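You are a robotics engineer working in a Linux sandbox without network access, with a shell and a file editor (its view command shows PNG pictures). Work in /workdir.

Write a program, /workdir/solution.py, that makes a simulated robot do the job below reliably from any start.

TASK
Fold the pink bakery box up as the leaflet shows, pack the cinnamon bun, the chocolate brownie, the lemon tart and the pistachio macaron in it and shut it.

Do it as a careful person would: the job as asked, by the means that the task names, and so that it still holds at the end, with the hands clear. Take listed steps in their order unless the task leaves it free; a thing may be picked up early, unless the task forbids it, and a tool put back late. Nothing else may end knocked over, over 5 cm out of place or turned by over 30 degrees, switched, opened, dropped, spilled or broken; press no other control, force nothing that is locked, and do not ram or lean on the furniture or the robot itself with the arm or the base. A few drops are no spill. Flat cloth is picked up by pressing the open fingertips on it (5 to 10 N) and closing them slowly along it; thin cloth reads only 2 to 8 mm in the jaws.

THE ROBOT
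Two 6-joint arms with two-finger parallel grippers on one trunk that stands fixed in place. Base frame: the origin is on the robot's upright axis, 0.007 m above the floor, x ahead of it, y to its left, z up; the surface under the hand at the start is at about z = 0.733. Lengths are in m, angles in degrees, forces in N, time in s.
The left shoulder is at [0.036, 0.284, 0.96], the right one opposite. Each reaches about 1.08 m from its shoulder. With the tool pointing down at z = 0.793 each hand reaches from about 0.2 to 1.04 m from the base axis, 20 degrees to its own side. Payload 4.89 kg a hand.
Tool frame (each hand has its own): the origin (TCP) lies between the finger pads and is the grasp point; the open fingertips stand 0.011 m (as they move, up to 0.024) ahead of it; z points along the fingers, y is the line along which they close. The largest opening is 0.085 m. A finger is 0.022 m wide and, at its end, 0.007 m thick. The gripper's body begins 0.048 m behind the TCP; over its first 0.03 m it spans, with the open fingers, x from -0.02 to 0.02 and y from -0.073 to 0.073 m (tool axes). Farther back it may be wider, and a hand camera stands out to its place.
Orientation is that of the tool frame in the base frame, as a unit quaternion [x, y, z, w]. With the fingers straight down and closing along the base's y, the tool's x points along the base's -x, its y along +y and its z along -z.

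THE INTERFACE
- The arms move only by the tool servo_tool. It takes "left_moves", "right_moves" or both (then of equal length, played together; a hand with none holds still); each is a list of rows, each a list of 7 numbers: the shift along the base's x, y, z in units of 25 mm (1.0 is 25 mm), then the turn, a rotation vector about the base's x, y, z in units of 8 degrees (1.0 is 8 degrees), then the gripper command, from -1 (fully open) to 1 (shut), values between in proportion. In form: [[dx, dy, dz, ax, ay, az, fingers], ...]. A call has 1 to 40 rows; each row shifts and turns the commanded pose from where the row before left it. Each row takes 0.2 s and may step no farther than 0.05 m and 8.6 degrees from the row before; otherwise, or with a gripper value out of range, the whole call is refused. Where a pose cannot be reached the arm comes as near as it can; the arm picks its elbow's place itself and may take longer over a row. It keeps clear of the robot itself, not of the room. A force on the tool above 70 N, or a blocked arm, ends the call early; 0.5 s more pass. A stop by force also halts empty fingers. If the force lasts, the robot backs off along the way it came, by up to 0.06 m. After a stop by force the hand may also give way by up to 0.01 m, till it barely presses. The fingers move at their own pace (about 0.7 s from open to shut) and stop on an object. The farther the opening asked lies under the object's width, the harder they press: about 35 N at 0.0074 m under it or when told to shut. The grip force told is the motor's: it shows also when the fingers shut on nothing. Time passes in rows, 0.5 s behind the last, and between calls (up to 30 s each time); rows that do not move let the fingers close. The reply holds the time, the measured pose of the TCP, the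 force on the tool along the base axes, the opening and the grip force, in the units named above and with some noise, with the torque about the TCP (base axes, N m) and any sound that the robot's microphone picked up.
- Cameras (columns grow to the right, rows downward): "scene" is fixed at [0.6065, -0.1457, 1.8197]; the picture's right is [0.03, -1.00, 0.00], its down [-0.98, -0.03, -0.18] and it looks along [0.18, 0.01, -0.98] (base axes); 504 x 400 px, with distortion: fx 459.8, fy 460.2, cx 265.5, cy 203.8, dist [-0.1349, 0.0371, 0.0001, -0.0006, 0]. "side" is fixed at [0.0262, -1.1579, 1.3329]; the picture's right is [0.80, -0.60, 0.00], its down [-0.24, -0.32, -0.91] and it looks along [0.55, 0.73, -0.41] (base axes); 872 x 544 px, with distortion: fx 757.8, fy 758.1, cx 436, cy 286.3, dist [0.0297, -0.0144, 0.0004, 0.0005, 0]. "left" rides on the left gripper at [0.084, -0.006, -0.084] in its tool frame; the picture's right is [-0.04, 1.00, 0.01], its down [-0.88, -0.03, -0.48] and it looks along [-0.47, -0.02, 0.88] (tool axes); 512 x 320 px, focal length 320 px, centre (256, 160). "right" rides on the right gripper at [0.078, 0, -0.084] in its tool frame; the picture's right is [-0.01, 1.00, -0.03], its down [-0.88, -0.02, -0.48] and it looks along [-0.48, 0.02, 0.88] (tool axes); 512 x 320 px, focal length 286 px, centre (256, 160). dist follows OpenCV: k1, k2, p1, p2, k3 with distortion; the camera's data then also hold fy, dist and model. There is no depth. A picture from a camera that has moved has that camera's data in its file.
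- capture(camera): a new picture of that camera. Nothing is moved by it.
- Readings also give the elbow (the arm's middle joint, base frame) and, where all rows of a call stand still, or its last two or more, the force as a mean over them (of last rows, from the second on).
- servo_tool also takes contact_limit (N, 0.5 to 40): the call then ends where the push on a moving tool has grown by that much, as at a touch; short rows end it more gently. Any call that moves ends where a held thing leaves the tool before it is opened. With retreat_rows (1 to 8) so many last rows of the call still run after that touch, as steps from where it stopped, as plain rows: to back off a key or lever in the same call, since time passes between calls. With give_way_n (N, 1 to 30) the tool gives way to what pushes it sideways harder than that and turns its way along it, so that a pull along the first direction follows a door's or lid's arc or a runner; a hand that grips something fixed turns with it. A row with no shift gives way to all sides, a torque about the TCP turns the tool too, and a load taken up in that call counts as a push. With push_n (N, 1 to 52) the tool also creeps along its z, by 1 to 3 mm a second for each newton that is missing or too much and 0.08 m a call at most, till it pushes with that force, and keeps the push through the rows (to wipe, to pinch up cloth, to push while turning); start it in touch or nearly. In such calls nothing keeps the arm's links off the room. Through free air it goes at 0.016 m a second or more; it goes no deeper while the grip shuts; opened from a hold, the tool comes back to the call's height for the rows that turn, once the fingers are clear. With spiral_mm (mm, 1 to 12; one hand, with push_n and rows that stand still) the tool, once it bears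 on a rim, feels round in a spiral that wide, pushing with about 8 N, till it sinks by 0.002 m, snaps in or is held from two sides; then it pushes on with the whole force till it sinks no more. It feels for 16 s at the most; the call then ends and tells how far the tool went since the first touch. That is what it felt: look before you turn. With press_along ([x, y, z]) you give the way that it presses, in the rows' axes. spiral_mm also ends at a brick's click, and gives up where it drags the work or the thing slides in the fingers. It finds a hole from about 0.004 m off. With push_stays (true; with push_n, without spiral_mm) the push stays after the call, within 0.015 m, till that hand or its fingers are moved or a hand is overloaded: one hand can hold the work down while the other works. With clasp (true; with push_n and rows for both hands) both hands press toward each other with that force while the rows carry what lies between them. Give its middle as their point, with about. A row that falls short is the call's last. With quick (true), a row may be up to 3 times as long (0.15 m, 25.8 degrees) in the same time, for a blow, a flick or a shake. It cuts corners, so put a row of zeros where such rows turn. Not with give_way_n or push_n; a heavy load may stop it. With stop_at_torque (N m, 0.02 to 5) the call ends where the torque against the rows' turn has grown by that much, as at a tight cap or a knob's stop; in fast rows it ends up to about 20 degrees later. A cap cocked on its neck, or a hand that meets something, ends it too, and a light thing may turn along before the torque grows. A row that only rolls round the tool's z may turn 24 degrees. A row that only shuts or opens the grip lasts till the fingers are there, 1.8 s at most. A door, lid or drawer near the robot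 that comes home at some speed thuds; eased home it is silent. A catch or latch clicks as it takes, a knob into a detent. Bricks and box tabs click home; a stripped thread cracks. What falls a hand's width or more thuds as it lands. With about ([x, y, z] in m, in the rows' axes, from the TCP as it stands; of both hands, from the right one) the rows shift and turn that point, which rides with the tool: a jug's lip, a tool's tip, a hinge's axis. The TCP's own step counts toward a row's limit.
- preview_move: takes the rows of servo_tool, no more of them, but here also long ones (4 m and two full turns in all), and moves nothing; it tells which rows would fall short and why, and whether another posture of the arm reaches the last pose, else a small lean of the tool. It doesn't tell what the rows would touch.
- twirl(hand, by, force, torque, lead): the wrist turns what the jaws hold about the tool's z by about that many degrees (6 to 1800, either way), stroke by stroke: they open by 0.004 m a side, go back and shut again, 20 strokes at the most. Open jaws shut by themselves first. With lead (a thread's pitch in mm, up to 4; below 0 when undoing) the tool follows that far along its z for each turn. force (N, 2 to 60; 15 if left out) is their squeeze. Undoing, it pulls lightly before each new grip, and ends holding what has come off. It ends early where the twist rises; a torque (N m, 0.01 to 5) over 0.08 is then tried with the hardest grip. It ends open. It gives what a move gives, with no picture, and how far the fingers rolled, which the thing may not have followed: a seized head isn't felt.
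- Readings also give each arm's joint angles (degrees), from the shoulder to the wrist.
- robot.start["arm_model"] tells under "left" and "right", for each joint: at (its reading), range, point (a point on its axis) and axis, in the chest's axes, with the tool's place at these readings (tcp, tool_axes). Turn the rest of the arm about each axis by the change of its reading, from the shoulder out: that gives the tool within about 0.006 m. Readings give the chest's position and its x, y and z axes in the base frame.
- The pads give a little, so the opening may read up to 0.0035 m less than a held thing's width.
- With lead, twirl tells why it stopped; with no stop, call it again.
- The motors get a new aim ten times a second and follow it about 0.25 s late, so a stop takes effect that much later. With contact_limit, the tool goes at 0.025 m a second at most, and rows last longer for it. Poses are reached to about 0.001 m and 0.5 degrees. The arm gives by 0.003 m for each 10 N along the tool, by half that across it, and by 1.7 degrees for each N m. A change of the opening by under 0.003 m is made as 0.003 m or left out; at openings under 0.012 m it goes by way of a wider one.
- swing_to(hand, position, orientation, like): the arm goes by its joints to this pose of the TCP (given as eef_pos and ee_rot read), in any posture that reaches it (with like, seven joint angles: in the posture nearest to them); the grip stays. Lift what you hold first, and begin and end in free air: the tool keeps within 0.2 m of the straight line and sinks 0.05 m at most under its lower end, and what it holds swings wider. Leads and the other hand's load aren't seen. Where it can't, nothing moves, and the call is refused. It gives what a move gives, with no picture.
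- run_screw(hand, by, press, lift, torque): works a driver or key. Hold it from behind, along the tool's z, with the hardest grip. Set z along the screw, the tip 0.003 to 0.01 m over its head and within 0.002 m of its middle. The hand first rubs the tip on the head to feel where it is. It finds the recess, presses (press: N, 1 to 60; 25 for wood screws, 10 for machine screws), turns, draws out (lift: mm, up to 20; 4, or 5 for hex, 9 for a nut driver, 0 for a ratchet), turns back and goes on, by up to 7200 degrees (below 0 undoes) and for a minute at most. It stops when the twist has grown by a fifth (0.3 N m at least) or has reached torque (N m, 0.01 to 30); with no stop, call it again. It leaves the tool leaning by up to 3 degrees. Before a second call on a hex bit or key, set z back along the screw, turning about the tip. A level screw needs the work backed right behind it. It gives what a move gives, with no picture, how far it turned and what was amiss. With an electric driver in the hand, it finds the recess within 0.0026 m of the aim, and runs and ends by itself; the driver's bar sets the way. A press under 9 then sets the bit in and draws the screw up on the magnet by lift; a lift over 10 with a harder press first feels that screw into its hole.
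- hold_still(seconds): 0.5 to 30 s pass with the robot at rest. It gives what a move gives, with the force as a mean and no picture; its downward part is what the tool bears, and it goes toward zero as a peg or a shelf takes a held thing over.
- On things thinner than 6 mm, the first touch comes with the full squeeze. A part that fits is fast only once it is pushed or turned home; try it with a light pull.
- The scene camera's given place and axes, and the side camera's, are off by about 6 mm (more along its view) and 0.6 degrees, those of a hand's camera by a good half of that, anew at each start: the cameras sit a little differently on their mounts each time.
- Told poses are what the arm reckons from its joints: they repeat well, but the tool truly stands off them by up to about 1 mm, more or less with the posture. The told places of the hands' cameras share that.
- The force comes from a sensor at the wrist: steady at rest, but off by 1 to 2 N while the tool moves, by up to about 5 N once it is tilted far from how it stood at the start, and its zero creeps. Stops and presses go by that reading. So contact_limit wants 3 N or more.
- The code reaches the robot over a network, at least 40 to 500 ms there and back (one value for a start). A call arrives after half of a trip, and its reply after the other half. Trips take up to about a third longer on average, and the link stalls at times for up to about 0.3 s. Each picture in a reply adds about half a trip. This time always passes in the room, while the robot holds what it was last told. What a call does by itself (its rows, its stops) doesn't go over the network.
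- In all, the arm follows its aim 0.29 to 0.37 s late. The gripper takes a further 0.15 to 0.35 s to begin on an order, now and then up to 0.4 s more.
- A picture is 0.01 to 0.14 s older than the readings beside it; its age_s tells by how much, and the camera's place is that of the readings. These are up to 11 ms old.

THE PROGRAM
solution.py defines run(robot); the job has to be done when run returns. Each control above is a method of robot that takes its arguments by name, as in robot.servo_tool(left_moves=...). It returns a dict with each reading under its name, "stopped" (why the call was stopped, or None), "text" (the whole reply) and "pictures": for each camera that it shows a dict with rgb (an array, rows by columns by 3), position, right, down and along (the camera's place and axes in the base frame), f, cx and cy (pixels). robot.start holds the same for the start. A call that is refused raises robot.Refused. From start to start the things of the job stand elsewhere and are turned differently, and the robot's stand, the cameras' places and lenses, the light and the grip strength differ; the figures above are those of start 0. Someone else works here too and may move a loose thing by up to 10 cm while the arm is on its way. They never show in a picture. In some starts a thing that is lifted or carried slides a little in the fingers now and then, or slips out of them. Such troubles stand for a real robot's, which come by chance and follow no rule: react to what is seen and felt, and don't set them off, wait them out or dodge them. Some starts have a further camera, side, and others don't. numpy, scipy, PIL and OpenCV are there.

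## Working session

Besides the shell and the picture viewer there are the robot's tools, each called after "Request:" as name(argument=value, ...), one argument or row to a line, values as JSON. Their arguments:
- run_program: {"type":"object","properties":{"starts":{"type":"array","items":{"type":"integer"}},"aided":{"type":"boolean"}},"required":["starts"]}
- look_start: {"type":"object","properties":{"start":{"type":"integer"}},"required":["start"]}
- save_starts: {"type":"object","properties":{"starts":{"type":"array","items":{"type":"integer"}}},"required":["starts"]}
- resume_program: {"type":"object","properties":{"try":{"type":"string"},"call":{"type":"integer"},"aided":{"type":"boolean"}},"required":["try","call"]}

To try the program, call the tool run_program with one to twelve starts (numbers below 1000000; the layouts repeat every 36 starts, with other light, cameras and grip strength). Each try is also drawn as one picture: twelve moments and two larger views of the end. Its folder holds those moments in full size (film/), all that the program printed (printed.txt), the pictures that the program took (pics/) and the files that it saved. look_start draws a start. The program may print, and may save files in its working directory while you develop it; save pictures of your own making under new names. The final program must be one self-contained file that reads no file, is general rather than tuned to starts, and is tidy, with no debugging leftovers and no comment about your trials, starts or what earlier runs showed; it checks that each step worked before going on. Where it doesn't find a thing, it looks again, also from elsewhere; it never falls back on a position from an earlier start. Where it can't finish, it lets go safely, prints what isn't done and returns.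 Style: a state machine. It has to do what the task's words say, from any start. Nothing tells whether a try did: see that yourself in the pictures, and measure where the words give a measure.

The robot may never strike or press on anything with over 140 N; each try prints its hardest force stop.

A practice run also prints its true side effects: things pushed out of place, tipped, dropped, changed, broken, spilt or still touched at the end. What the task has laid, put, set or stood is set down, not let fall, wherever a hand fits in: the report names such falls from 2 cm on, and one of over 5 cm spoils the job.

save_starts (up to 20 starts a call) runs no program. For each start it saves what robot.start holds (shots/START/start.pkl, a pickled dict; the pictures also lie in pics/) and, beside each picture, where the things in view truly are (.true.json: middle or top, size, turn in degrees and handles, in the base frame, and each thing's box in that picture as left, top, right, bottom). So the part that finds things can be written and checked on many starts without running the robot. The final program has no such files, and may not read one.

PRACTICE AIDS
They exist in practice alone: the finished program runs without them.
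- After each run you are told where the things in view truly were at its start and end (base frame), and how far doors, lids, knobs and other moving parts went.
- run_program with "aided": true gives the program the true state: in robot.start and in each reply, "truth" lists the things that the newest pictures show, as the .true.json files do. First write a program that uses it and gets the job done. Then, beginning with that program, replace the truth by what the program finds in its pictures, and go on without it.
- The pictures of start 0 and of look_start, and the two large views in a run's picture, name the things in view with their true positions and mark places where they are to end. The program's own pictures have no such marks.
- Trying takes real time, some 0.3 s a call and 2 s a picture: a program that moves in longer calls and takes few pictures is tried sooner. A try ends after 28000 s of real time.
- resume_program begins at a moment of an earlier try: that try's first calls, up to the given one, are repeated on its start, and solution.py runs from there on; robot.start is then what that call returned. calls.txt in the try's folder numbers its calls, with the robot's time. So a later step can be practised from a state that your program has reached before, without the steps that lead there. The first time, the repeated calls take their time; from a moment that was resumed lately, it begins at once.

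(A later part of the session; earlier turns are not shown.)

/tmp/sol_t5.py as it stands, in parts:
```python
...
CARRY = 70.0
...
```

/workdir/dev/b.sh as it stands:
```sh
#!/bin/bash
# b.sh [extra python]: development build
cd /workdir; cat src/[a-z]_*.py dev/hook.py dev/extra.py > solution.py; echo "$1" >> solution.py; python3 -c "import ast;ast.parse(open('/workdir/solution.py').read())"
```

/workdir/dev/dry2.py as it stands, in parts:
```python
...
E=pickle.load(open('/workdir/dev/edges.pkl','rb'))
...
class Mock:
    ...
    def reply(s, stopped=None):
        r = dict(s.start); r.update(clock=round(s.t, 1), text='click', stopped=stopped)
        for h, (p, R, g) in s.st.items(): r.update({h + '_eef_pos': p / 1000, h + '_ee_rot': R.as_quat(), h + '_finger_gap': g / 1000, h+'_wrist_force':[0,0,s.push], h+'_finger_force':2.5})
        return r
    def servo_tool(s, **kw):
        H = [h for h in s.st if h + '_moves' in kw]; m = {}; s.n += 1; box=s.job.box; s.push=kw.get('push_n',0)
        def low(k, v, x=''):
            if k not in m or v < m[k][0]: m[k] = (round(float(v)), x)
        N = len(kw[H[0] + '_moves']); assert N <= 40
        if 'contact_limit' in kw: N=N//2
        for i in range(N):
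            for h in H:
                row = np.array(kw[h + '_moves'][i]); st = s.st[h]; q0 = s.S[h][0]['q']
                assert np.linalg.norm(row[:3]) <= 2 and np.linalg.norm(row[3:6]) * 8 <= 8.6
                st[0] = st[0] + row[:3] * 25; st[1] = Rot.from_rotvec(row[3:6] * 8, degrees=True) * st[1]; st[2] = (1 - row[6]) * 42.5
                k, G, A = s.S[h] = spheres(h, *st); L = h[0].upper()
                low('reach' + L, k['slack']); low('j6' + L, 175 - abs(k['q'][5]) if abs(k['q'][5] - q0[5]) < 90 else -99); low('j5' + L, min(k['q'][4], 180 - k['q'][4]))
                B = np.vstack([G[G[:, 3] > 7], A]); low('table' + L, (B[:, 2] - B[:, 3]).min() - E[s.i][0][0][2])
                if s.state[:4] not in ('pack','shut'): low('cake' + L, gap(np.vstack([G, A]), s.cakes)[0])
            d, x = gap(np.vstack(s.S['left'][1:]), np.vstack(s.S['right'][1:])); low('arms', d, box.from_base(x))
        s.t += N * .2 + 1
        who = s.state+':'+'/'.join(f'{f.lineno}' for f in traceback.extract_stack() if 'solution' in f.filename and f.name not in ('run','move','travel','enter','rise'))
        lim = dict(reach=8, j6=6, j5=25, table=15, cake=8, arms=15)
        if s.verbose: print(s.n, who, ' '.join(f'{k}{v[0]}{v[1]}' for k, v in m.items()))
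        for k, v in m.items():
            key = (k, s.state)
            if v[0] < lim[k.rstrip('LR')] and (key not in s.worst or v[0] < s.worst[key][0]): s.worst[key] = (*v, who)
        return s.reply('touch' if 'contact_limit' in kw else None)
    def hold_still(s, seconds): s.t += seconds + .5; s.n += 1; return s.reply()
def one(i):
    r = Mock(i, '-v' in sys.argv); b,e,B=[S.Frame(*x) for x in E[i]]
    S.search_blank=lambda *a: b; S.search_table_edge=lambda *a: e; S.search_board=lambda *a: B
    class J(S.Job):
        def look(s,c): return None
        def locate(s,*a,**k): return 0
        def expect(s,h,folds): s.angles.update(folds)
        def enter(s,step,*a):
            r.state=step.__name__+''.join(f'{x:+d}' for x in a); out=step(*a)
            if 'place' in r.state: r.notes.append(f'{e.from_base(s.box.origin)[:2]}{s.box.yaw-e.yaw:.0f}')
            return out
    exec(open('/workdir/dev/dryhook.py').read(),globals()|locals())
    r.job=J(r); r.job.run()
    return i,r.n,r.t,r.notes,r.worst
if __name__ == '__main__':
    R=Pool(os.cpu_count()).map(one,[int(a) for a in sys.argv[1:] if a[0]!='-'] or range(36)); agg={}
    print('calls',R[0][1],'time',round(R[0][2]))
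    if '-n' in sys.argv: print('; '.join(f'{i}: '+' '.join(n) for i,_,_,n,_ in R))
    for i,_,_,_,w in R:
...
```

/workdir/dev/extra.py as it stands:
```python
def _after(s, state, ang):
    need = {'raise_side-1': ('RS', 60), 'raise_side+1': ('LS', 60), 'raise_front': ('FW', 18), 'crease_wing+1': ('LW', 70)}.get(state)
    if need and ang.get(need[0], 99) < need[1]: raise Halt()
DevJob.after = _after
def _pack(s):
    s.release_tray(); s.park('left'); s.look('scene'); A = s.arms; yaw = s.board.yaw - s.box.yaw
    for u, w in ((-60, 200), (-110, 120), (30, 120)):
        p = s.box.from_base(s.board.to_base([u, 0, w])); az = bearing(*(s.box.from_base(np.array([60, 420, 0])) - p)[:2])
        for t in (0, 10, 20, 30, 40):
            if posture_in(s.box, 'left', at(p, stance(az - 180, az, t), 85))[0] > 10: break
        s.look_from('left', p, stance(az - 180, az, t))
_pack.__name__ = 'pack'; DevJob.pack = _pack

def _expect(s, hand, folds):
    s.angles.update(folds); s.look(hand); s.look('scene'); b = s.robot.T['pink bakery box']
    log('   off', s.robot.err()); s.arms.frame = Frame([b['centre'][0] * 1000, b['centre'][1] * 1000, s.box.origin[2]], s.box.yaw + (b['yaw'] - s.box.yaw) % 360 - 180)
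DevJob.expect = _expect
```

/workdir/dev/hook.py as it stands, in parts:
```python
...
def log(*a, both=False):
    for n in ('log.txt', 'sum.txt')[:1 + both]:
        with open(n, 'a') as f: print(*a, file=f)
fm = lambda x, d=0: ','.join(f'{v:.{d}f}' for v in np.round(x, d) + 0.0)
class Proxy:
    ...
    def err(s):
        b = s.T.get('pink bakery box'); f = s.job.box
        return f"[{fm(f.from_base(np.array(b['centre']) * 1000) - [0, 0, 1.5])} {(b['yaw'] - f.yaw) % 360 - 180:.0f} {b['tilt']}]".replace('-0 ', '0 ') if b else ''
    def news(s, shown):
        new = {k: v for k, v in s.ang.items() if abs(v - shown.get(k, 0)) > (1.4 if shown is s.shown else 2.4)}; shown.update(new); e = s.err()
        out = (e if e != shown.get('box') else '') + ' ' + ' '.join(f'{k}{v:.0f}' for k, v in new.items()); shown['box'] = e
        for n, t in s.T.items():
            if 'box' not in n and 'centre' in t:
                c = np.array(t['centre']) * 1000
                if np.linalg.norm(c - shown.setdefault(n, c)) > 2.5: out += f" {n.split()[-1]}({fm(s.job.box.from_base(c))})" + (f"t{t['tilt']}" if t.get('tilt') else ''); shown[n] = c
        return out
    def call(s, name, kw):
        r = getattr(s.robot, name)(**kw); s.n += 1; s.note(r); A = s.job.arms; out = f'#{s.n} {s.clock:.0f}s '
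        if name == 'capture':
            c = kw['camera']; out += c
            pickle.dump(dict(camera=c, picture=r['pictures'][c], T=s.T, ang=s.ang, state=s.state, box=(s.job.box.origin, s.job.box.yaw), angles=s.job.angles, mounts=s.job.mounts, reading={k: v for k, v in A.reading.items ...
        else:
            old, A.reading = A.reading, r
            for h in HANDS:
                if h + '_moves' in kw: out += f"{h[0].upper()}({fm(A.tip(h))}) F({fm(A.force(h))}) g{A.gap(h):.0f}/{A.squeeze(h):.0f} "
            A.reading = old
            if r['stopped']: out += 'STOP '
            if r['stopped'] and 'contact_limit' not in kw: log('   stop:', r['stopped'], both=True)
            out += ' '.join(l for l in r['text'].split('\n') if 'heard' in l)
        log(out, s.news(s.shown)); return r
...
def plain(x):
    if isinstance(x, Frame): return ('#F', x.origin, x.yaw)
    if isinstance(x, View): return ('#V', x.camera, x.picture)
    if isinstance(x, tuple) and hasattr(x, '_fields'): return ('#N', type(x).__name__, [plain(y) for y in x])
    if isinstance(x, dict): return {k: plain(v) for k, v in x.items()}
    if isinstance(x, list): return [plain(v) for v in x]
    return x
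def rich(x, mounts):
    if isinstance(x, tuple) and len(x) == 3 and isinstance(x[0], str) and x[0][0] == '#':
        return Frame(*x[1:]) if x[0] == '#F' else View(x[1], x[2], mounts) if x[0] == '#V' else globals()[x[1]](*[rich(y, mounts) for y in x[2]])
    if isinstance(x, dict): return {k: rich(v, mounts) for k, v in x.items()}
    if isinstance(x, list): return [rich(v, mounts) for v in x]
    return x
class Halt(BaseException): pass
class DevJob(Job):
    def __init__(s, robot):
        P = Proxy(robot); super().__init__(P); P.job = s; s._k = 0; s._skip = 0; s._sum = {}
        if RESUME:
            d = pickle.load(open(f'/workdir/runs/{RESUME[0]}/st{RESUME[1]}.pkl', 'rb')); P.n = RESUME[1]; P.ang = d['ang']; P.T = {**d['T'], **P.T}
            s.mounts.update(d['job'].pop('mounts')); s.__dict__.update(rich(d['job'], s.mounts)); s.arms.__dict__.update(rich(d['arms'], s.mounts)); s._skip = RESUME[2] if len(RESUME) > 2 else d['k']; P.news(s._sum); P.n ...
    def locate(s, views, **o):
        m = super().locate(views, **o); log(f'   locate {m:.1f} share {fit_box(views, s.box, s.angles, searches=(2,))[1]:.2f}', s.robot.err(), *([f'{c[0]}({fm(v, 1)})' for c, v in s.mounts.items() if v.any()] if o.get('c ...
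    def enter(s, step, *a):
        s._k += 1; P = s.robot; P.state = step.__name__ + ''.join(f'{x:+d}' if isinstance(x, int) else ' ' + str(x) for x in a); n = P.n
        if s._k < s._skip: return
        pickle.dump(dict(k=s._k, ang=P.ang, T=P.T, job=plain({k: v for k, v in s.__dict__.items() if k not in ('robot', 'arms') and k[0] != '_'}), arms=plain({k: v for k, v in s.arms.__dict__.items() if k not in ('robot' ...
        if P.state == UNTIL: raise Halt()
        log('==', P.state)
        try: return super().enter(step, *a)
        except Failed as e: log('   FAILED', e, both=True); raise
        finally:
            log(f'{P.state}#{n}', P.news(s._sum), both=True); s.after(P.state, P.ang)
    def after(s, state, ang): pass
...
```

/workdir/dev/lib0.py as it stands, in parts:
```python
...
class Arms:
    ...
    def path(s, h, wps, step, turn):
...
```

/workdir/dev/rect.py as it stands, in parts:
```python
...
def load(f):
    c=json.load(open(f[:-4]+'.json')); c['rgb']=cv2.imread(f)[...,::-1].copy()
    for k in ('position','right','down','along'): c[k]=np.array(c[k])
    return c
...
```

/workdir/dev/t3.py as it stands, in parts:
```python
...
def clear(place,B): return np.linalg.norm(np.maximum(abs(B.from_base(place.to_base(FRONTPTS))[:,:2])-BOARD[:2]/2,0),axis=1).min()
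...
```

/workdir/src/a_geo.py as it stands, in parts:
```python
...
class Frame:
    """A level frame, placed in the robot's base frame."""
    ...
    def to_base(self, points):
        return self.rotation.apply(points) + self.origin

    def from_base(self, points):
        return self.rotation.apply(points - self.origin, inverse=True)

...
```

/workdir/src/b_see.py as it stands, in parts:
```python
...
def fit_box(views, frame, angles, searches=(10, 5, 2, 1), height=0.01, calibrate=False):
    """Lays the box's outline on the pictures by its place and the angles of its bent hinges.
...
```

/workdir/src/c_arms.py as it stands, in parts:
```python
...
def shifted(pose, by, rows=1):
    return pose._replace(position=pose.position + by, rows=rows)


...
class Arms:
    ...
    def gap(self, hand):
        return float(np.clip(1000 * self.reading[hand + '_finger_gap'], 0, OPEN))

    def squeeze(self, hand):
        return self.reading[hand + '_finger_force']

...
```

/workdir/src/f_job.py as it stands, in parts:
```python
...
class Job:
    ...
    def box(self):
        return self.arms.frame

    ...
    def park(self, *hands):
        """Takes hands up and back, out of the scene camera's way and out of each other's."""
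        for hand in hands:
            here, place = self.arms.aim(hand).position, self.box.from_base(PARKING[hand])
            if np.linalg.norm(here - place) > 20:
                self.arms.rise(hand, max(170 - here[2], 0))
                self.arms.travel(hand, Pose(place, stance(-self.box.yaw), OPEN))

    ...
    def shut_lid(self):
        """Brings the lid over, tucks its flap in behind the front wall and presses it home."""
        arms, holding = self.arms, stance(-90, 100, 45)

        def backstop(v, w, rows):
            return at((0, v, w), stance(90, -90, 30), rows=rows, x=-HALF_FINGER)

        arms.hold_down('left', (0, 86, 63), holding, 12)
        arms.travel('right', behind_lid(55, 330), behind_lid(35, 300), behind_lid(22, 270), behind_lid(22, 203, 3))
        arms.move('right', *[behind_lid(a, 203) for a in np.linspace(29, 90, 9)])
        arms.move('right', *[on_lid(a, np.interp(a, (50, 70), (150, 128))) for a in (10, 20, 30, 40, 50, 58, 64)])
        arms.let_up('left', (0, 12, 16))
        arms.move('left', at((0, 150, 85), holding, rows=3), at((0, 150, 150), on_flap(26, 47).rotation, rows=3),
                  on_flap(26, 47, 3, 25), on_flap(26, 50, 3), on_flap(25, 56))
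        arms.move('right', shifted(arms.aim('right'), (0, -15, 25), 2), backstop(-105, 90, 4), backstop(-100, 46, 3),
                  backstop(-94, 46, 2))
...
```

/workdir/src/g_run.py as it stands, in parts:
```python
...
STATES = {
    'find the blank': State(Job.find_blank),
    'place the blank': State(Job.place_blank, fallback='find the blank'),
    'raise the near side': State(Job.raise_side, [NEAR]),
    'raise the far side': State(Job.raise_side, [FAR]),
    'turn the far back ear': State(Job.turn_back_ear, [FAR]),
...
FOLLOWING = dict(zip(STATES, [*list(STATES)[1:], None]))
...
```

```bash
cd /workdir && export OMP_NUM_THREADS=1 && sed -i "s/(0, 86, 63), holding/(0, 82, 65), holding/" src/f_job.py && cat > dev/sub.py <<'EOF'
def sub(f,a,b,n=1):
    f={'a':'src/a_geo.py','b':'src/b_see.py','c':'src/c_arms.py','d':'src/d_plan.py','e':'src/e_pastry.py','f':'src/f_job.py','g':'src/g_run.py'}.get(f,f)
    s=open('/workdir/'+f).read(); assert s.count(a)==n,(f,a,s.count(a)); open('/workdir/'+f,'w').write(s.replace(a,b))
EOF
python3 - <<'EOF'
s=open('dev/hook.py').read()
s=s[:s.index('class DevJob')]+'''def short(name): return '_'.join(w for w in name.split() if w not in ('the', 'a', 'wall'))
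class DevJob(Job):
    def __init__(s, robot):
        P = Proxy(robot); super().__init__(P); P.job = s; s._resume = None; s._sum = {}; s._notes = []; P.state = ''
        if RESUME:
            d = pickle.load(open(f'/workdir/runs/{RESUME[0]}/st{RESUME[1]}.pkl', 'rb')); P.n = RESUME[1]; P.ang = d['ang']; P.T = {**d['T'], **P.T}
            s.mounts.update(d['job'].pop('mounts')); s.__dict__.update(rich(d['job'], s.mounts)); s.arms.__dict__.update(rich(d['arms'], s.mounts)); s._resume = RESUME[2] if len(RESUME) > 2 else d['state']; P.news(s._sum); P.news(P.shown)
    def locate(s, views, **o):
        before = s.box
        try: return super().locate(views, **o)
        finally:
            share = fit_box(views, s.box, s.angles, searches=(2, 1)).share
            if share < 0.6: s._notes.append(f'{share:.0%}')
            log(f'   locate {fm(before.from_base(s.box.origin))} {s.box.yaw - before.yaw:.1f} share {share:.2f}', s.robot.err(), *([f'{c[0]}({fm(v, 1)})' for c, v in s.mounts.items() if v.any()] if o.get('calibrate') else []))
    def check(s, view, hinge, *a):
        try: super().check(view, hinge, *a)
        finally: s._notes.append(f'~{s.angles[hinge]:.0f}')
    def spot(s, view, name, *a):
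        score, place = super().spot(view, name, *a); t = s.robot.T.get(name)
        e = f"({fm(s.box.from_base(place.origin)[:2] - s.box.from_base(np.array(t['centre']) * 1000)[:2])})" if t else ''
        log('   spot', name.split()[1], view.camera, f'{score:.2f}', fm(s.box.from_base(place.origin)), e)
        if s.robot.state[:4] in ('choo', 'pack'): s._notes.append(f'{score:.2f}{e}')
        return score, place
    def after(s, state, ang): pass
def wrapped(name, action):
    def act(s, *a):
        if s._resume: state, s._resume = s._resume, None; return state
        P = s.robot; P.state = short(name); n = P.n
        pickle.dump(dict(state=name, ang=P.ang, T=P.T, job=plain({k: v for k, v in s.__dict__.items() if k not in ('robot', 'arms') and k[0] != '_'}), arms=plain({k: v for k, v in s.arms.__dict__.items() if k not in ('robot', 'reading')})), open(f'st{n}.pkl', 'wb'))
        if P.state == UNTIL: raise Halt()
        log('==', P.state)
        try: return action(s, *a)
        except (Failed, P.Refused) as e:
            log('   FAILED', e); s._notes.append(f'FAILED {e}'); FAILS.append(e)
            if len(FAILS) > MAXFAILS: raise Halt()
            raise
        finally:
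            t = s.transfer
            if P.state == 'choose_pastry' and P.n > n: s._notes.insert(0, f'{t.name.split()[1]} {t.hand[0]}{t.lean} m{t.merit:.0f}')
            if P.state == 'pick_pastry_up': s._notes.append(f'g{s.arms.gap(t.hand):.0f}/{s.arms.squeeze(t.hand):.1f}')
            log(f'{P.state}#{n}', *s._notes, P.news(s._sum), both=True); s._notes.clear(); s.after(P.state, P.ang); P.state = 'recover'
    return act
for _n, _s in STATES.items(): STATES[_n] = _s._replace(action=wrapped(_n, _s.action))
RESUME = None; UNTIL = None; FAILS = []; MAXFAILS = 99; Job = DevJob; _run = run
def run(robot):
    try: _run(robot)
    except Halt: pass
    except Exception: log(traceback.format_exc(), both=True)
'''
s=s.replace("log('   stop:', r['stopped'], both=True)","log('   stop:', r['stopped'][:70], both='left the tool' not in r['stopped'])")
open('dev/hook.py','w').write(s); open('dev/extra.py','w').write('')
s=open('dev/dry2.py').read()
s=s[:s.index('def one(i)')]+'''def one(i):
    r = Mock(i, '-v' in sys.argv); b,e,B=[S.Frame(*x) for x in E[i]]
    S.search_table_edge=lambda *a: e; S.search_board=lambda *a: B
    P={n:S.Frame([*np.array(r.T[n]['centre'][:2])*1000,b.origin[2]+12],r.T[n]['yaw']) for n in S.PASTRIES}
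    class J(S.Job):
        def look(s,c): return None
        def locate(s,*a,**k): return 0
        def find_box(s,**k): s.park(*S.HANDS); s.arms.frame=b
        def check(s,v,h,a,*t): s.angles[h]=a
        def spot(s,v,n,*a): return .9,P[n]
        def set_down(s,p):
            super().set_down(p); t=s.transfer; P[t.name]=S.Frame(s.box.to_base(t.slot),P[t.name].yaw+t.put-t.take)
    r.job=J(r); state='find the blank'
    while state:
        r.state=state; a,x,_=S.STATES[state]; state=a(r.job,*x) or S.FOLLOWING[state]
        if 'place' in r.state: r.notes.append(f'{e.from_base(r.job.box.origin)[:2]}{r.job.box.yaw-e.yaw:.0f}')
    return i,r.n,r.t,r.notes,r.worst
'''+s[s.index("if __name__"):]
s=s.replace("h+'_finger_force':2.5","h+'_finger_force':20*(g<46)").replace("s.state[:4] not in ('pack','shut')","s.state[:4] not in ('pack','shut','pick','choo','chec')").replace("('run','move','travel','enter','rise')","('run','move','travel','rise','look_from')")
s=s.replace("if 'contact_limit' in kw: N=N//2","touch='contact_limit' in kw and 'pastry' not in s.state\n        if touch: N=N//2").replace("'touch' if 'contact_limit' in kw else None","'touch' if touch else None")
open('dev/dry2.py','w').write(s)
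EOF
time python3 dev/dry2.py 2>&1 | tail -40
```

```text
calls 445 time 1126
reachL choose a pastry:1155  n=3 2:-5 8:-3 7:7
reachL pack the pastry:1209/1205  n=8 6:-11 7:-9 2:-5 16:-2 9:4 21:4 13:5 15:7
j6L choose a pastry:1155  n=1 9:4
j6L pick the pastry up:1174  n=1 9:3
reachL pick the pastry up:1175  n=1 9:5
j6L pack the pastry:1209/1197/1187  n=1 9:3
reachR choose a pastry:1155  n=5 22:-14 21:0 23:2 25:3 19:7
reachR pick the pastry up:1174  n=1 22:6
real	1m34.438s
user	2m48.764s
sys	0m0.621s
```

```bash
cd /workdir && python3 - <<'EOF'
import sys; sys.path.insert(0,'dev'); from sub import sub
sub('f','shifted(hover, 70 * W)','shifted(hover, 25 * W)')
sub('f','35), 70 * W)','35), 55 * W)')
sub('e','positions + CARRY * W','positions + 90 * W')
EOF
dev/b.sh "MAXFAILS=3"
```

```text
(no output)
```

Request:
run_program(
  starts=[2,5,9,24,28,34],
  aided=true,
)

```text
start 2: the program ran to its end; ended at 1240 s after 475 calls; force stops 0; side effects: none; picture: runs/043_start2/film.png
truly, at the start (base frame, m): pink bakery box middle [0.803, -0.132, 0.732], turned -157.0 degrees; cinnamon bun middle [0.731, 0.122, 0.755], turned 11.0 degrees; pink bakery box inside top [0.804, -0.133, 0.733], turned -157.0 degrees; chocolate brownie middle [0.799, 0.188, 0.754], turned 69.0 degrees; lemon tart middle [0.864, 0.175, 0.753], turned -107.0 degrees; pistachio macaron middle [0.938, 0.202, 0.754], turned -80.0 degrees; pink bakery box right front ear middle [0.653, -0.068, 0.732], turned to -0.0 degrees (shut 90.0, open 0.0); pink bakery box right side middle [0.699, -0.176, 0.732], turned to 0.0 degrees (shut 90.0, open 0.0); pink bakery box right back ear middle [0.745, -0.284, 0.732], turned to 0.0 degrees (shut 90.0, open 0.0); walnut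 serving board middle [0.832, 0.181, 0.736], turned -78.0 degrees; pink bakery box inner wall middle [0.734, 0.032, 0.732], turned to -0.0 degrees (shut 90.0, open 0.0); pink bakery box front wall middle [0.757, -0.023, 0.732], turned to -0.0 degrees (shut 90.0, open 0.0); pink bakery box wall top middle [0.745, 0.005, 0.732], turned to -0.0 degrees (shut 90.0, open 0.0); pink bakery box back wall middle [0.85, -0.24, 0.732], turned to -0.0 degrees (shut 90.0, open 0.0); pink bakery box right lid wing middle [0.801, -0.388, 0.732], turned to 0.0 degrees (shut 90.0, open 0.0)
truly, at the end (base frame, m): pink bakery box middle [0.791, -0.122, 0.732], turned 167.0 degrees; cinnamon bun middle [0.756, -0.151, 0.747], turned 13.0 degrees; pink bakery box inside top [0.79, -0.124, 0.733], turned 167.0 degrees; chocolate brownie middle [0.837, -0.096, 0.746], turned 48.0 degrees; lemon tart middle [0.82, -0.167, 0.744], turned -105.0 degrees; pistachio macaron middle [0.765, -0.083, 0.746], turned -80.0 degrees; pink bakery box wall top middle [0.81, -0.036, 0.785], turned to 79.5 degrees (shut 90.0, open 0.0); pink bakery box right side middle [0.706, -0.103, 0.758], turned to 88.8 degrees (shut 90.0, open 0.0); pink bakery box right front ear middle [0.754, -0.023, 0.759], turned to 89.6 degrees (shut 90.0, open 0.0); pink bakery box inner wall middle [0.809, -0.04, 0.76], turned to 99.6 degrees (shut 90.0, open 0.0); pink bakery box front wall middle [0.811, -0.033, 0.758], turned to 89.6 degrees (shut 90.0, open 0.0); pink bakery box right back ear middle [0.716, -0.193, 0.759], turned to 95.2 degrees (shut 90.0, open 0.0); pink bakery box left front ear middle [0.866, -0.049, 0.758], turned to 89.6 degrees (shut 90.0, open 0.0); pink bakery box left side middle [0.875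, -0.141, 0.758], turned to 90.7 degrees (shut 90.0, open 0.0); pink bakery box left back ear middle [0.828, -0.217, 0.758], turned to 97.1 degrees (shut 90.0, open 0.0); pink bakery box back wall middle [0.765, -0.235, 0.744], turned to 26.4 degrees (shut 90.0, open 0.0)
truly, parts that move: pink bakery box right front ear turns from 90 (shut) to 0 (open) degrees: -0 at the start, -0.1 to 156.6 on the way, 89.6 at the end; pink bakery box right side turns from 90 (shut) to 0 (open) degrees: 0 at the start, 0 to 134.1 on the way, 88.8 at the end; pink bakery box right back ear turns from 90 (shut) to 0 (open) degrees: 0 at the start, 0 to 160.5 on the way, 95.2 at the end; pink bakery box inner wall turns from 90 (shut) to 0 (open) degrees: -0 at the start, -0 to 117.4 on the way, 99.6 at the end; pink bakery box front wall turns from 90 (shut) to 0 (open) degrees: -0 at the start, -0 to 90.4 on the way, 89.6 at the end; pink bakery box wall top turns from 90 (shut) to 0 (open) degrees: -0 at the start, -0.2 to 83.5 on the way, 79.5 at the end; pink bakery box back wall turns from 90 (shut) to 0 (open) degrees: -0 at the start, -1.4 to 37.2 on the way, 26.4 at the end; pink bakery box right lid wing turns from 90 (shut) to 0 (open) degrees: 0 at the start, 0 to 152.5 on the way, 86.9 at the end
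Could not raise the front wall: the finger did not meet the card's edge.
Could not bend the flap: the fold stands at 121 degrees instead of 50.
Could not pick the pastry up: the fingers met something beside the lemon tart.

start 5: the program ran to its end; ended at 879 s after 350 calls; force stops 0; side effects: bake bun on the floor; bake bun broken; bake bun was dropped, not set down; picture: runs/043_start5/film.png
truly, at the start (base frame, m): pink bakery box middle [0.773, -0.283, 0.749], turned 170.0 degrees; cinnamon bun middle [0.734, 0.072, 0.774], turned 88.0 degrees; pink bakery box inside top [0.772, -0.285, 0.751], turned 170.0 degrees; chocolate brownie middle [0.815, 0.092, 0.772], turned -44.0 degrees; lemon tart middle [0.883, 0.049, 0.77], turned 157.0 degrees; pistachio macaron middle [0.951, 0.074, 0.773], turned -67.0 degrees; pink bakery box right side middle [0.661, -0.263, 0.749], turned to 0.0 degrees (shut 90.0, open 0.0); pink bakery box right front ear middle [0.683, -0.147, 0.749], turned to -0.0 degrees (shut 90.0, open 0.0); pink bakery box right back ear middle [0.64, -0.379, 0.749], turned to 0.0 degrees (shut 90.0, open 0.0); pink bakery box front wall middle [0.794, -0.167, 0.749], turned to -0.0 degrees (shut 90.0, open 0.0); pink bakery box back wall middle [0.752, -0.4, 0.749], turned to -0.0 degrees (shut 90.0, open 0.0); pink bakery box wall top middle [0.799, -0.138, 0.749], turned to -0.0 degrees (shut 90.0, open 0.0); pink bakery box right lid wing middle [0.63, -0.496, 0.749], turned to 0.0 degrees (shut 90.0, open 0.0); pink bakery box inner wall middle [0.804, -0.109, 0.749], turned to -0.0 degrees (shut 90.0, open 0.0); pink bakery box lid middle [0.731, -0.511, 0.749], turned to 0.0 degrees (shut 90.0, open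 0.0); pink bakery box left side middle [0.884, -0.304, 0.749], turned to 0.0 degrees (shut 90.0, open 0.0)
truly, at the end (base frame, m): pink bakery box middle [0.745, -0.18, 0.749], turned 178.0 degrees; cinnamon bun middle [0.372, 0.29, 0.031], turned -83.0 degrees; pink bakery box inside top [0.745, -0.182, 0.751], turned 178.0 degrees; chocolate brownie middle [0.815, 0.092, 0.772], turned -44.0 degrees; lemon tart middle [0.883, 0.049, 0.77], turned 157.0 degrees; pistachio macaron middle [0.951, 0.074, 0.773], turned -67.0 degrees; walnut serving board middle [0.836, 0.074, 0.754], turned -89.0 degrees; pink bakery box right lid wing middle [0.657, -0.361, 0.86], turned to 89.9 degrees (shut 90.0, open 0.0); dish cloth middle [0.879, 0.513, 0.909], its own corners [[0.807, 0.588, 0.909], [0.808, 0.584, 0.91], [0.959, 0.573, 0.91], [0.958, 0.575, 0.909]], 52% lying open; pink bakery box lid flap middle [0.737, -0.44, 0.924], turned to 38.5 degrees (shut 90.0, open 0.0); pink bakery box wall top middle [0.748, -0.092, 0.803], turned to 79.8 degrees (shut 90.0, open 0.0); pink bakery box front wall middle [0.748, -0.088, 0.776], turned to 89.6 degrees (shut 90.0, open 0.0); pink bakery box inner wall middle [0.748, -0.095, 0.777], turned to 99.3 degrees (shut 90.0, open 0.0); pink bakery box left front ear middle [0.806, -0.094, 0.776], turned to 89.6 degrees (shut 90.0, open 0.0); pink bakery box right front ear middle [0.691, -0.09, 0.776], turned to 89.6 degrees (shut 90.0, open 0.0); pink bakery box lid middle [0.739, -0.375, 0.842], turned to 6.4 degrees (shut 90.0, open 0.0)
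truly, parts that move: pink bakery box right side turns from 90 (shut) to 0 (open) degrees: 0 at the start, 0 to 134.1 on the way, 88.8 at the end; pink bakery box right front ear turns from 90 (shut) to 0 (open) degrees: -0 at the start, -0 to 158.3 on the way, 89.6 at the end; pink bakery box right back ear turns from 90 (shut) to 0 (open) degrees: 0 at the start, 0 to 164.2 on the way, 97.3 at the end; pink bakery box front wall turns from 90 (shut) to 0 (open) degrees: -0 at the start, -0 to 90.4 on the way, 89.6 at the end; pink bakery box back wall turns from 90 (shut) to 0 (open) degrees: -0 at the start, -0.4 to 37.9 on the way, 37.9 at the end; pink bakery box wall top turns from 90 (shut) to 0 (open) degrees: -0 at the start, -0.2 to 83.2 on the way, 79.8 at the end; pink bakery box right lid wing turns from 90 (shut) to 0 (open) degrees: 0 at the start, 0 to 151.1 on the way, 89.9 at the end; pink bakery box inner wall turns from 90 (shut) to 0 (open) degrees: -0 at the start, -0 to 117 on the way, 99.3 at the end
Could not bend the flap: the fold stands at 91 degrees instead of 50.
Could not pack the pastry: the cinnamon bun has slipped out of the jaws.
Could not find the pastries: the cinnamon bun is nowhere to be seen.

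start 9: the program ran to its end; ended at 1138 s after 460 calls; force stops 0; side effects: none; picture: runs/043_start9/film.png
truly, at the start (base frame, m): pink bakery box middle [0.853, -0.33, 0.734], turned -179.0 degrees; cinnamon bun middle [0.778, 0.002, 0.757], turned -125.0 degrees; pink bakery box inside top [0.853, -0.332, 0.735], turned -179.0 degrees; chocolate brownie middle [1.006, 0.003, 0.755], turned -98.0 degrees; lemon tart middle [0.928, -0.004, 0.754], turned -116.0 degrees; pistachio macaron middle [0.861, 0.015, 0.757], turned 152.0 degrees; pink bakery box right back ear middle [0.741, -0.449, 0.734], turned to 0.0 degrees (shut 90.0, open 0.0); pink bakery box right side middle [0.74, -0.331, 0.734], turned to 0.0 degrees (shut 90.0, open 0.0); pink bakery box right lid wing middle [0.753, -0.566, 0.734], turned to 0.0 degrees (shut 90.0, open 0.0); pink bakery box back wall middle [0.854, -0.449, 0.734], turned to -0.0 degrees (shut 90.0, open 0.0); pink bakery box right front ear middle [0.739, -0.214, 0.734], turned to -0.0 degrees (shut 90.0, open 0.0); pink bakery box lid middle [0.855, -0.562, 0.734], turned to 0.0 degrees (shut 90.0, open 0.0)
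truly, at the end (base frame, m): pink bakery box middle [0.833, -0.241, 0.734], turned 165.0 degrees; cinnamon bun middle [0.858, -0.284, 0.749], turned -121.0 degrees; pink bakery box inside top [0.832, -0.242, 0.735], turned 165.0 degrees; chocolate brownie middle [0.809, -0.197, 0.747], turned -90.0 degrees; lemon tart middle [0.786, -0.265, 0.745], turned -61.0 degrees; pistachio macaron middle [0.873, -0.212, 0.748], turned 152.0 degrees
truly, parts that move: pink bakery box right back ear turns from 90 (shut) to 0 (open) degrees: 0 at the start, 0 to 165.1 on the way, 89.7 at the end; pink bakery box right side turns from 90 (shut) to 0 (open) degrees: 0 at the start, 0 to 132.4 on the way, 89.3 at the end; pink bakery box right lid wing turns from 90 (shut) to 0 (open) degrees: 0 at the start, 0 to 152.1 on the way, 89.9 at the end; pink bakery box back wall turns from 90 (shut) to 0 (open) degrees: -0 at the start, -0.3 to 88.9 on the way, 87.6 at the end; pink bakery box right front ear turns from 90 (shut) to 0 (open) degrees: -0 at the start, -0.1 to 157.2 on the way, 89.6 at the end; pink bakery box lid turns from 90 (shut) to 0 (open) degrees: 0 at the start, -1.5 to 92.4 on the way, 92.4 at the end; pink bakery box left back ear turns from 90 (shut) to 0 (open) degrees: 0 at the start, -2.6 to 158.9 on the way, 94.2 at the end; pink bakery box left side turns from 90 (shut) to 0 (open) degrees: 0 at the start, 0 to 135.7 on the way, 89.3 at the end
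Could not pack the pastry: the pistachio macaron has slipped out of the jaws.
Could not pack the pastry: the lemon tart has slipped out of the jaws.
The box is folded, packed and shut.

start 24: the program ran to its end; ended at 1210 s after 456 calls; force stops 0; side effects: bake bun broken; bake brownie broken; picture: runs/043_start24/film.png
truly, at the start (base frame, m): pink bakery box middle [0.782, -0.394, 0.736], turned 171.0 degrees; cinnamon bun middle [0.796, -0.068, 0.76], turned -71.0 degrees; pink bakery box inside top [0.781, -0.395, 0.737], turned 171.0 degrees; chocolate brownie middle [0.719, -0.12, 0.759], turned 82.0 degrees; lemon tart middle [0.827, -0.127, 0.756], turned 94.0 degrees; pistachio macaron middle [0.929, -0.094, 0.759], turned -114.0 degrees; pink bakery box right back ear middle [0.651, -0.491, 0.736], turned to 0.0 degrees (shut 90.0, open 0.0); pink bakery box right side middle [0.67, -0.375, 0.736], turned to 0.0 degrees (shut 90.0, open 0.0); walnut serving board middle [0.817, -0.103, 0.74], turned -92.0 degrees; pink bakery box right lid wing middle [0.642, -0.609, 0.736], turned to 0.0 degrees (shut 90.0, open 0.0); pink bakery box right front ear middle [0.689, -0.259, 0.736], turned to -0.0 degrees (shut 90.0, open 0.0); pink bakery box back wall middle [0.763, -0.51, 0.736], turned to -0.0 degrees (shut 90.0, open 0.0); pink bakery box lid middle [0.744, -0.622, 0.736], turned to 0.0 degrees (shut 90.0, open 0.0); pink bakery box inner wall middle [0.81, -0.218, 0.736], turned to -0.0 degrees (shut 90.0, open 0.0); pink bakery box front wall middle [0.801, -0.277, 0.736], turned to -0.0 degrees (shut 90.0, open 0.0); pink bakery box wall top middle [0.806, -0.247, 0.736], turned to -0.0 degrees (shut 90.0,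 open 0.0)
truly, at the end (base frame, m): pink bakery box middle [0.758, -0.342, 0.736], turned 168.0 degrees; cinnamon bun middle [0.72, -0.368, 0.751], turned -70.0 degrees; pink bakery box inside top [0.758, -0.343, 0.737], turned 168.0 degrees; chocolate brownie middle [0.738, -0.296, 0.75], turned 122.0 degrees; lemon tart middle [0.782, -0.381, 0.747], turned 94.0 degrees; pistachio macaron middle [0.799, -0.313, 0.75], turned -114.0 degrees; pink bakery box right lid wing middle [0.661, -0.4, 0.858], turned to 89.9 degrees (shut 90.0, open 0.0); pink bakery box lid flap middle [0.746, -0.399, 0.96], turned to 26.3 degrees (shut 90.0, open 0.0); pink bakery box lid middle [0.737, -0.438, 0.861], turned to 54.4 degrees (shut 90.0, open 0.0); pink bakery box right back ear middle [0.683, -0.416, 0.763], turned to 89.0 degrees (shut 90.0, open 0.0); pink bakery box right side middle [0.673, -0.323, 0.763], turned to 89.0 degrees (shut 90.0, open 0.0); pink bakery box back wall middle [0.735, -0.447, 0.757], turned to 52.3 degrees (shut 90.0, open 0.0)
truly, parts that move: pink bakery box right back ear turns from 90 (shut) to 0 (open) degrees: 0 at the start, 0 to 161.3 on the way, 89 at the end; pink bakery box right side turns from 90 (shut) to 0 (open) degrees: 0 at the start, 0 to 131.5 on the way, 89 at the end; pink bakery box right lid wing turns from 90 (shut) to 0 (open) degrees: 0 at the start, 0 to 151.3 on the way, 89.9 at the end; pink bakery box right front ear turns from 90 (shut) to 0 (open) degrees: -0 at the start, -0 to 156 on the way, 89.6 at the end; pink bakery box back wall turns from 90 (shut) to 0 (open) degrees: -0 at the start, -0.5 to 90.6 on the way, 52.3 at the end; pink bakery box lid turns from 90 (shut) to 0 (open) degrees: 0 at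 the start, -1.6 to 87.4 on the way, 54.4 at the end; pink bakery box inner wall turns from 90 (shut) to 0 (open) degrees: -0 at the start, -0 to 116 on the way, 98.1 at the end; pink bakery box front wall turns from 90 (shut) to 0 (open) degrees: -0 at the start, -0.1 to 90.5 on the way, 89.5 at the end
Could not shut the lid: the fold stands at 78 degrees instead of 92.
The box is folded, packed and shut.

start 28: the program ran to its end; ended at 1313 s after 477 calls; force stops 0; side effects: none; picture: runs/043_start28/film.png
truly, at the start (base frame, m): pink bakery box middle [0.792, -0.009, 0.747], turned -171.0 degrees; cinnamon bun middle [0.802, 0.385, 0.77], turned -39.0 degrees; pink bakery box inside top [0.793, -0.011, 0.749], turned -171.0 degrees; chocolate brownie middle [0.682, 0.326, 0.77], turned 64.0 degrees; lemon tart middle [0.752, 0.312, 0.767], turned 94.0 degrees; pistachio macaron middle [0.638, 0.249, 0.77], turned -77.0 degrees; pink bakery box right back ear middle [0.698, -0.142, 0.747], turned to 0.0 degrees (shut 90.0, open 0.0); pink bakery box right side middle [0.68, -0.026, 0.747], turned to 0.0 degrees (shut 90.0, open 0.0); pink bakery box right lid wing middle [0.726, -0.256, 0.747], turned to 0.0 degrees (shut 90.0, open 0.0); pink bakery box back wall middle [0.81, -0.126, 0.747], turned to -0.0 degrees (shut 90.0, open 0.0); pink bakery box right front ear middle [0.663, 0.09, 0.747], turned to -0.0 degrees (shut 90.0, open 0.0); walnut serving board middle [0.715, 0.328, 0.751], turned 118.0 degrees; pink bakery box lid middle [0.827, -0.238, 0.747], turned to 0.0 degrees (shut 90.0, open 0.0); pink bakery box front wall middle [0.775, 0.108, 0.747], turned to -0.0 degrees (shut 90.0, open 0.0); pink bakery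 box wall top middle [0.77, 0.138, 0.747], turned to -0.0 degrees (shut 90.0, open 0.0); dish cloth middle [0.647, 0.767, 0.907], its own corners [[0.554, 0.815, 0.907], [0.556, 0.811, 0.908], [0.702, 0.85, 0.908], [0.701, 0.851, 0.907]], 52% lying open
truly, at the end (base frame, m): pink bakery box middle [0.795, 0.022, 0.747], turned 170.0 degrees; cinnamon bun middle [0.769, 0.065, 0.762], turned -52.0 degrees; pink bakery box inside top [0.795, 0.02, 0.749], turned 170.0 degrees; chocolate brownie middle [0.835, 0.054, 0.761], turned 35.0 degrees; lemon tart middle [0.756, -0.005, 0.759], turned 93.0 degrees; pistachio macaron middle [0.823, -0.019, 0.762], turned -77.0 degrees; walnut serving board middle [0.715, 0.328, 0.751], turned 118.0 degrees
truly, parts that move: pink bakery box right back ear turns from 90 (shut) to 0 (open) degrees: 0 at the start, 0 to 163.3 on the way, 88.7 at the end; pink bakery box right side turns from 90 (shut) to 0 (open) degrees: 0 at the start, 0 to 132.1 on the way, 89.1 at the end; pink bakery box right lid wing turns from 90 (shut) to 0 (open) degrees: 0 at the start, 0 to 162.3 on the way, 97.1 at the end; pink bakery box back wall turns from 90 (shut) to 0 (open) degrees: -0 at the start, -0.4 to 90.6 on the way, 90.3 at the end; pink bakery box right front ear turns from 90 (shut) to 0 (open) degrees: -0 at the start, -0 to 153.9 on the way, 89.6 at the end; pink bakery box lid turns from 90 (shut) to 0 (open) degrees: 0 at the start, -1.4 to 89.2 on the way, 55.5 at the end; pink bakery box front wall turns from 90 (shut) to 0 (open) degrees: -0 at the start, -0 to 90.2 on the way, 89.6 at the end; pink bakery box wall top turns from 90 (shut) to 0 (open) degrees: -0 at the start, -0.2 to 82.9 on the way, 79.2 at the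 end
Could not crease the near wing: the fold stands at 77 degrees instead of 97.
Could not pack the pastry: the cinnamon bun has slipped out of the jaws.
Could not pack the pastry: the cinnamon bun has slipped out of the jaws.
The box is folded, packed and shut.

start 34: the program ran to its end; ended at 932 s after 347 calls; force stops 0; side effects: none; picture: runs/043_start34/film.png
truly, at the start (base frame, m): pink bakery box middle [0.778, -0.298, 0.736], turned 175.0 degrees; cinnamon bun middle [1.021, -0.008, 0.76], turned 108.0 degrees; pink bakery box inside top [0.778, -0.3, 0.738], turned 175.0 degrees; chocolate brownie middle [0.796, -0.026, 0.76], turned -32.0 degrees; lemon tart middle [0.862, 0.013, 0.758], turned 32.0 degrees; pistachio macaron middle [0.926, -0.056, 0.76], turned 143.0 degrees; pink bakery box right lid wing middle [0.656, -0.523, 0.736], turned to 0.0 degrees (shut 90.0, open 0.0); pink bakery box right back ear middle [0.655, -0.406, 0.736], turned to 0.0 degrees (shut 90.0, open 0.0); pink bakery box lid middle [0.758, -0.528, 0.736], turned to 0.0 degrees (shut 90.0, open 0.0); pink bakery box back wall middle [0.768, -0.416, 0.736], turned to -0.0 degrees (shut 90.0, open 0.0); pink bakery box right front ear middle [0.675, -0.171, 0.736], turned to -0.0 degrees (shut 90.0, open 0.0); pink bakery box lid flap middle [0.749, -0.636, 0.736], turned to 0.0 degrees (shut 90.0, open 0.0); pink bakery box right side middle [0.665, -0.288, 0.736], turned to 0.0 degrees (shut 90.0, open 0.0); pink bakery box inner wall middle [0.793, -0.121, 0.736], turned to -0.0 degrees (shut 90.0, open 0.0); pink bakery box left lid wing middle [0.861, -0.541, 0.736], turned to 0.0 degrees (shut 90.0, open 0.0); pink bakery box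 left back ear middle [0.881, -0.425, 0.736], turned to 0.0 degrees (shut 90.0, open 0.0)
truly, at the end (base frame, m): pink bakery box middle [0.771, -0.239, 0.736], turned 173.0 degrees; cinnamon bun middle [1.021, -0.008, 0.76], turned 108.0 degrees; pink bakery box inside top [0.77, -0.24, 0.738], turned 173.0 degrees; chocolate brownie middle [0.796, -0.026, 0.76], turned -32.0 degrees; lemon tart middle [0.862, 0.013, 0.758], turned 32.0 degrees; pistachio macaron middle [0.926, -0.056, 0.76], turned 143.0 degrees; walnut serving board middle [0.908, -0.026, 0.741], turned 78.0 degrees; pink bakery box wall top middle [0.782, -0.151, 0.79], turned to 81.0 degrees (shut 90.0, open 0.0); pink bakery box left front ear middle [0.838, -0.158, 0.762], turned to 89.6 degrees (shut 90.0, open 0.0); pink bakery box front wall middle [0.782, -0.147, 0.763], turned to 89.5 degrees (shut 90.0, open 0.0); pink bakery box inner wall middle [0.781, -0.155, 0.764], turned to 98.2 degrees (shut 90.0, open 0.0); pink bakery box right front ear middle [0.725, -0.144, 0.763], turned to 89.6 degrees (shut 90.0, open 0.0); pink bakery box left side middle [0.856, -0.249, 0.763], turned to 90.3 degrees (shut 90.0, open 0.0); pink bakery box right side middle [0.685, -0.228, 0.763], turned to 90.1 degrees (shut 90.0, open 0.0); pink bakery box left back ear middle [0.817, -0.33, 0.762], turned to 96.2 degrees (shut 90.0, open 0.0); pink bakery box right back ear middle [0.703, -0.315, 0.763], turned to 97.2 degrees (shut 90.0, open 0.0)
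truly, parts that move: pink bakery box right lid wing turns from 90 (shut) to 0 (open) degrees: 0 at the start, 0 to 153 on the way, 91.1 at the end; pink bakery box right back ear turns from 90 (shut) to 0 (open) degrees: 0 at the start, 0 to 164 on the way, 97.2 at the end; pink bakery box lid turns from 90 (shut) to 0 (open) degrees: 0 at the start, -1.5 to 18.8 on the way, 6.1 at the end; pink bakery box back wall turns from 90 (shut) to 0 (open) degrees: -0 at the start, -1.2 to 38.5 on the way, 38.5 at the end; pink bakery box right front ear turns from 90 (shut) to 0 (open) degrees: -0 at the start, -0 to 153 on the way, 89.6 at the end; pink bakery box lid flap turns from 90 (shut) to 0 (open) degrees: 0 at the start, 0 to 96.5 on the way, 48.3 at the end; pink bakery box right side turns from 90 (shut) to 0 (open) degrees: 0 at the start, 0 to 132.9 on the way, 90.1 at the end; pink bakery box inner wall turns from 90 (shut) to 0 (open) degrees: -0 at the start, -0 to 117.8 on the way, 98.2 at the end
Could not roll the front wall: the rolled wall is not between the jaws.
Could not choose a pastry: the lemon tart is not where it was seen.
Could not choose a pastry: the lemon tart is not where it was seen.
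```

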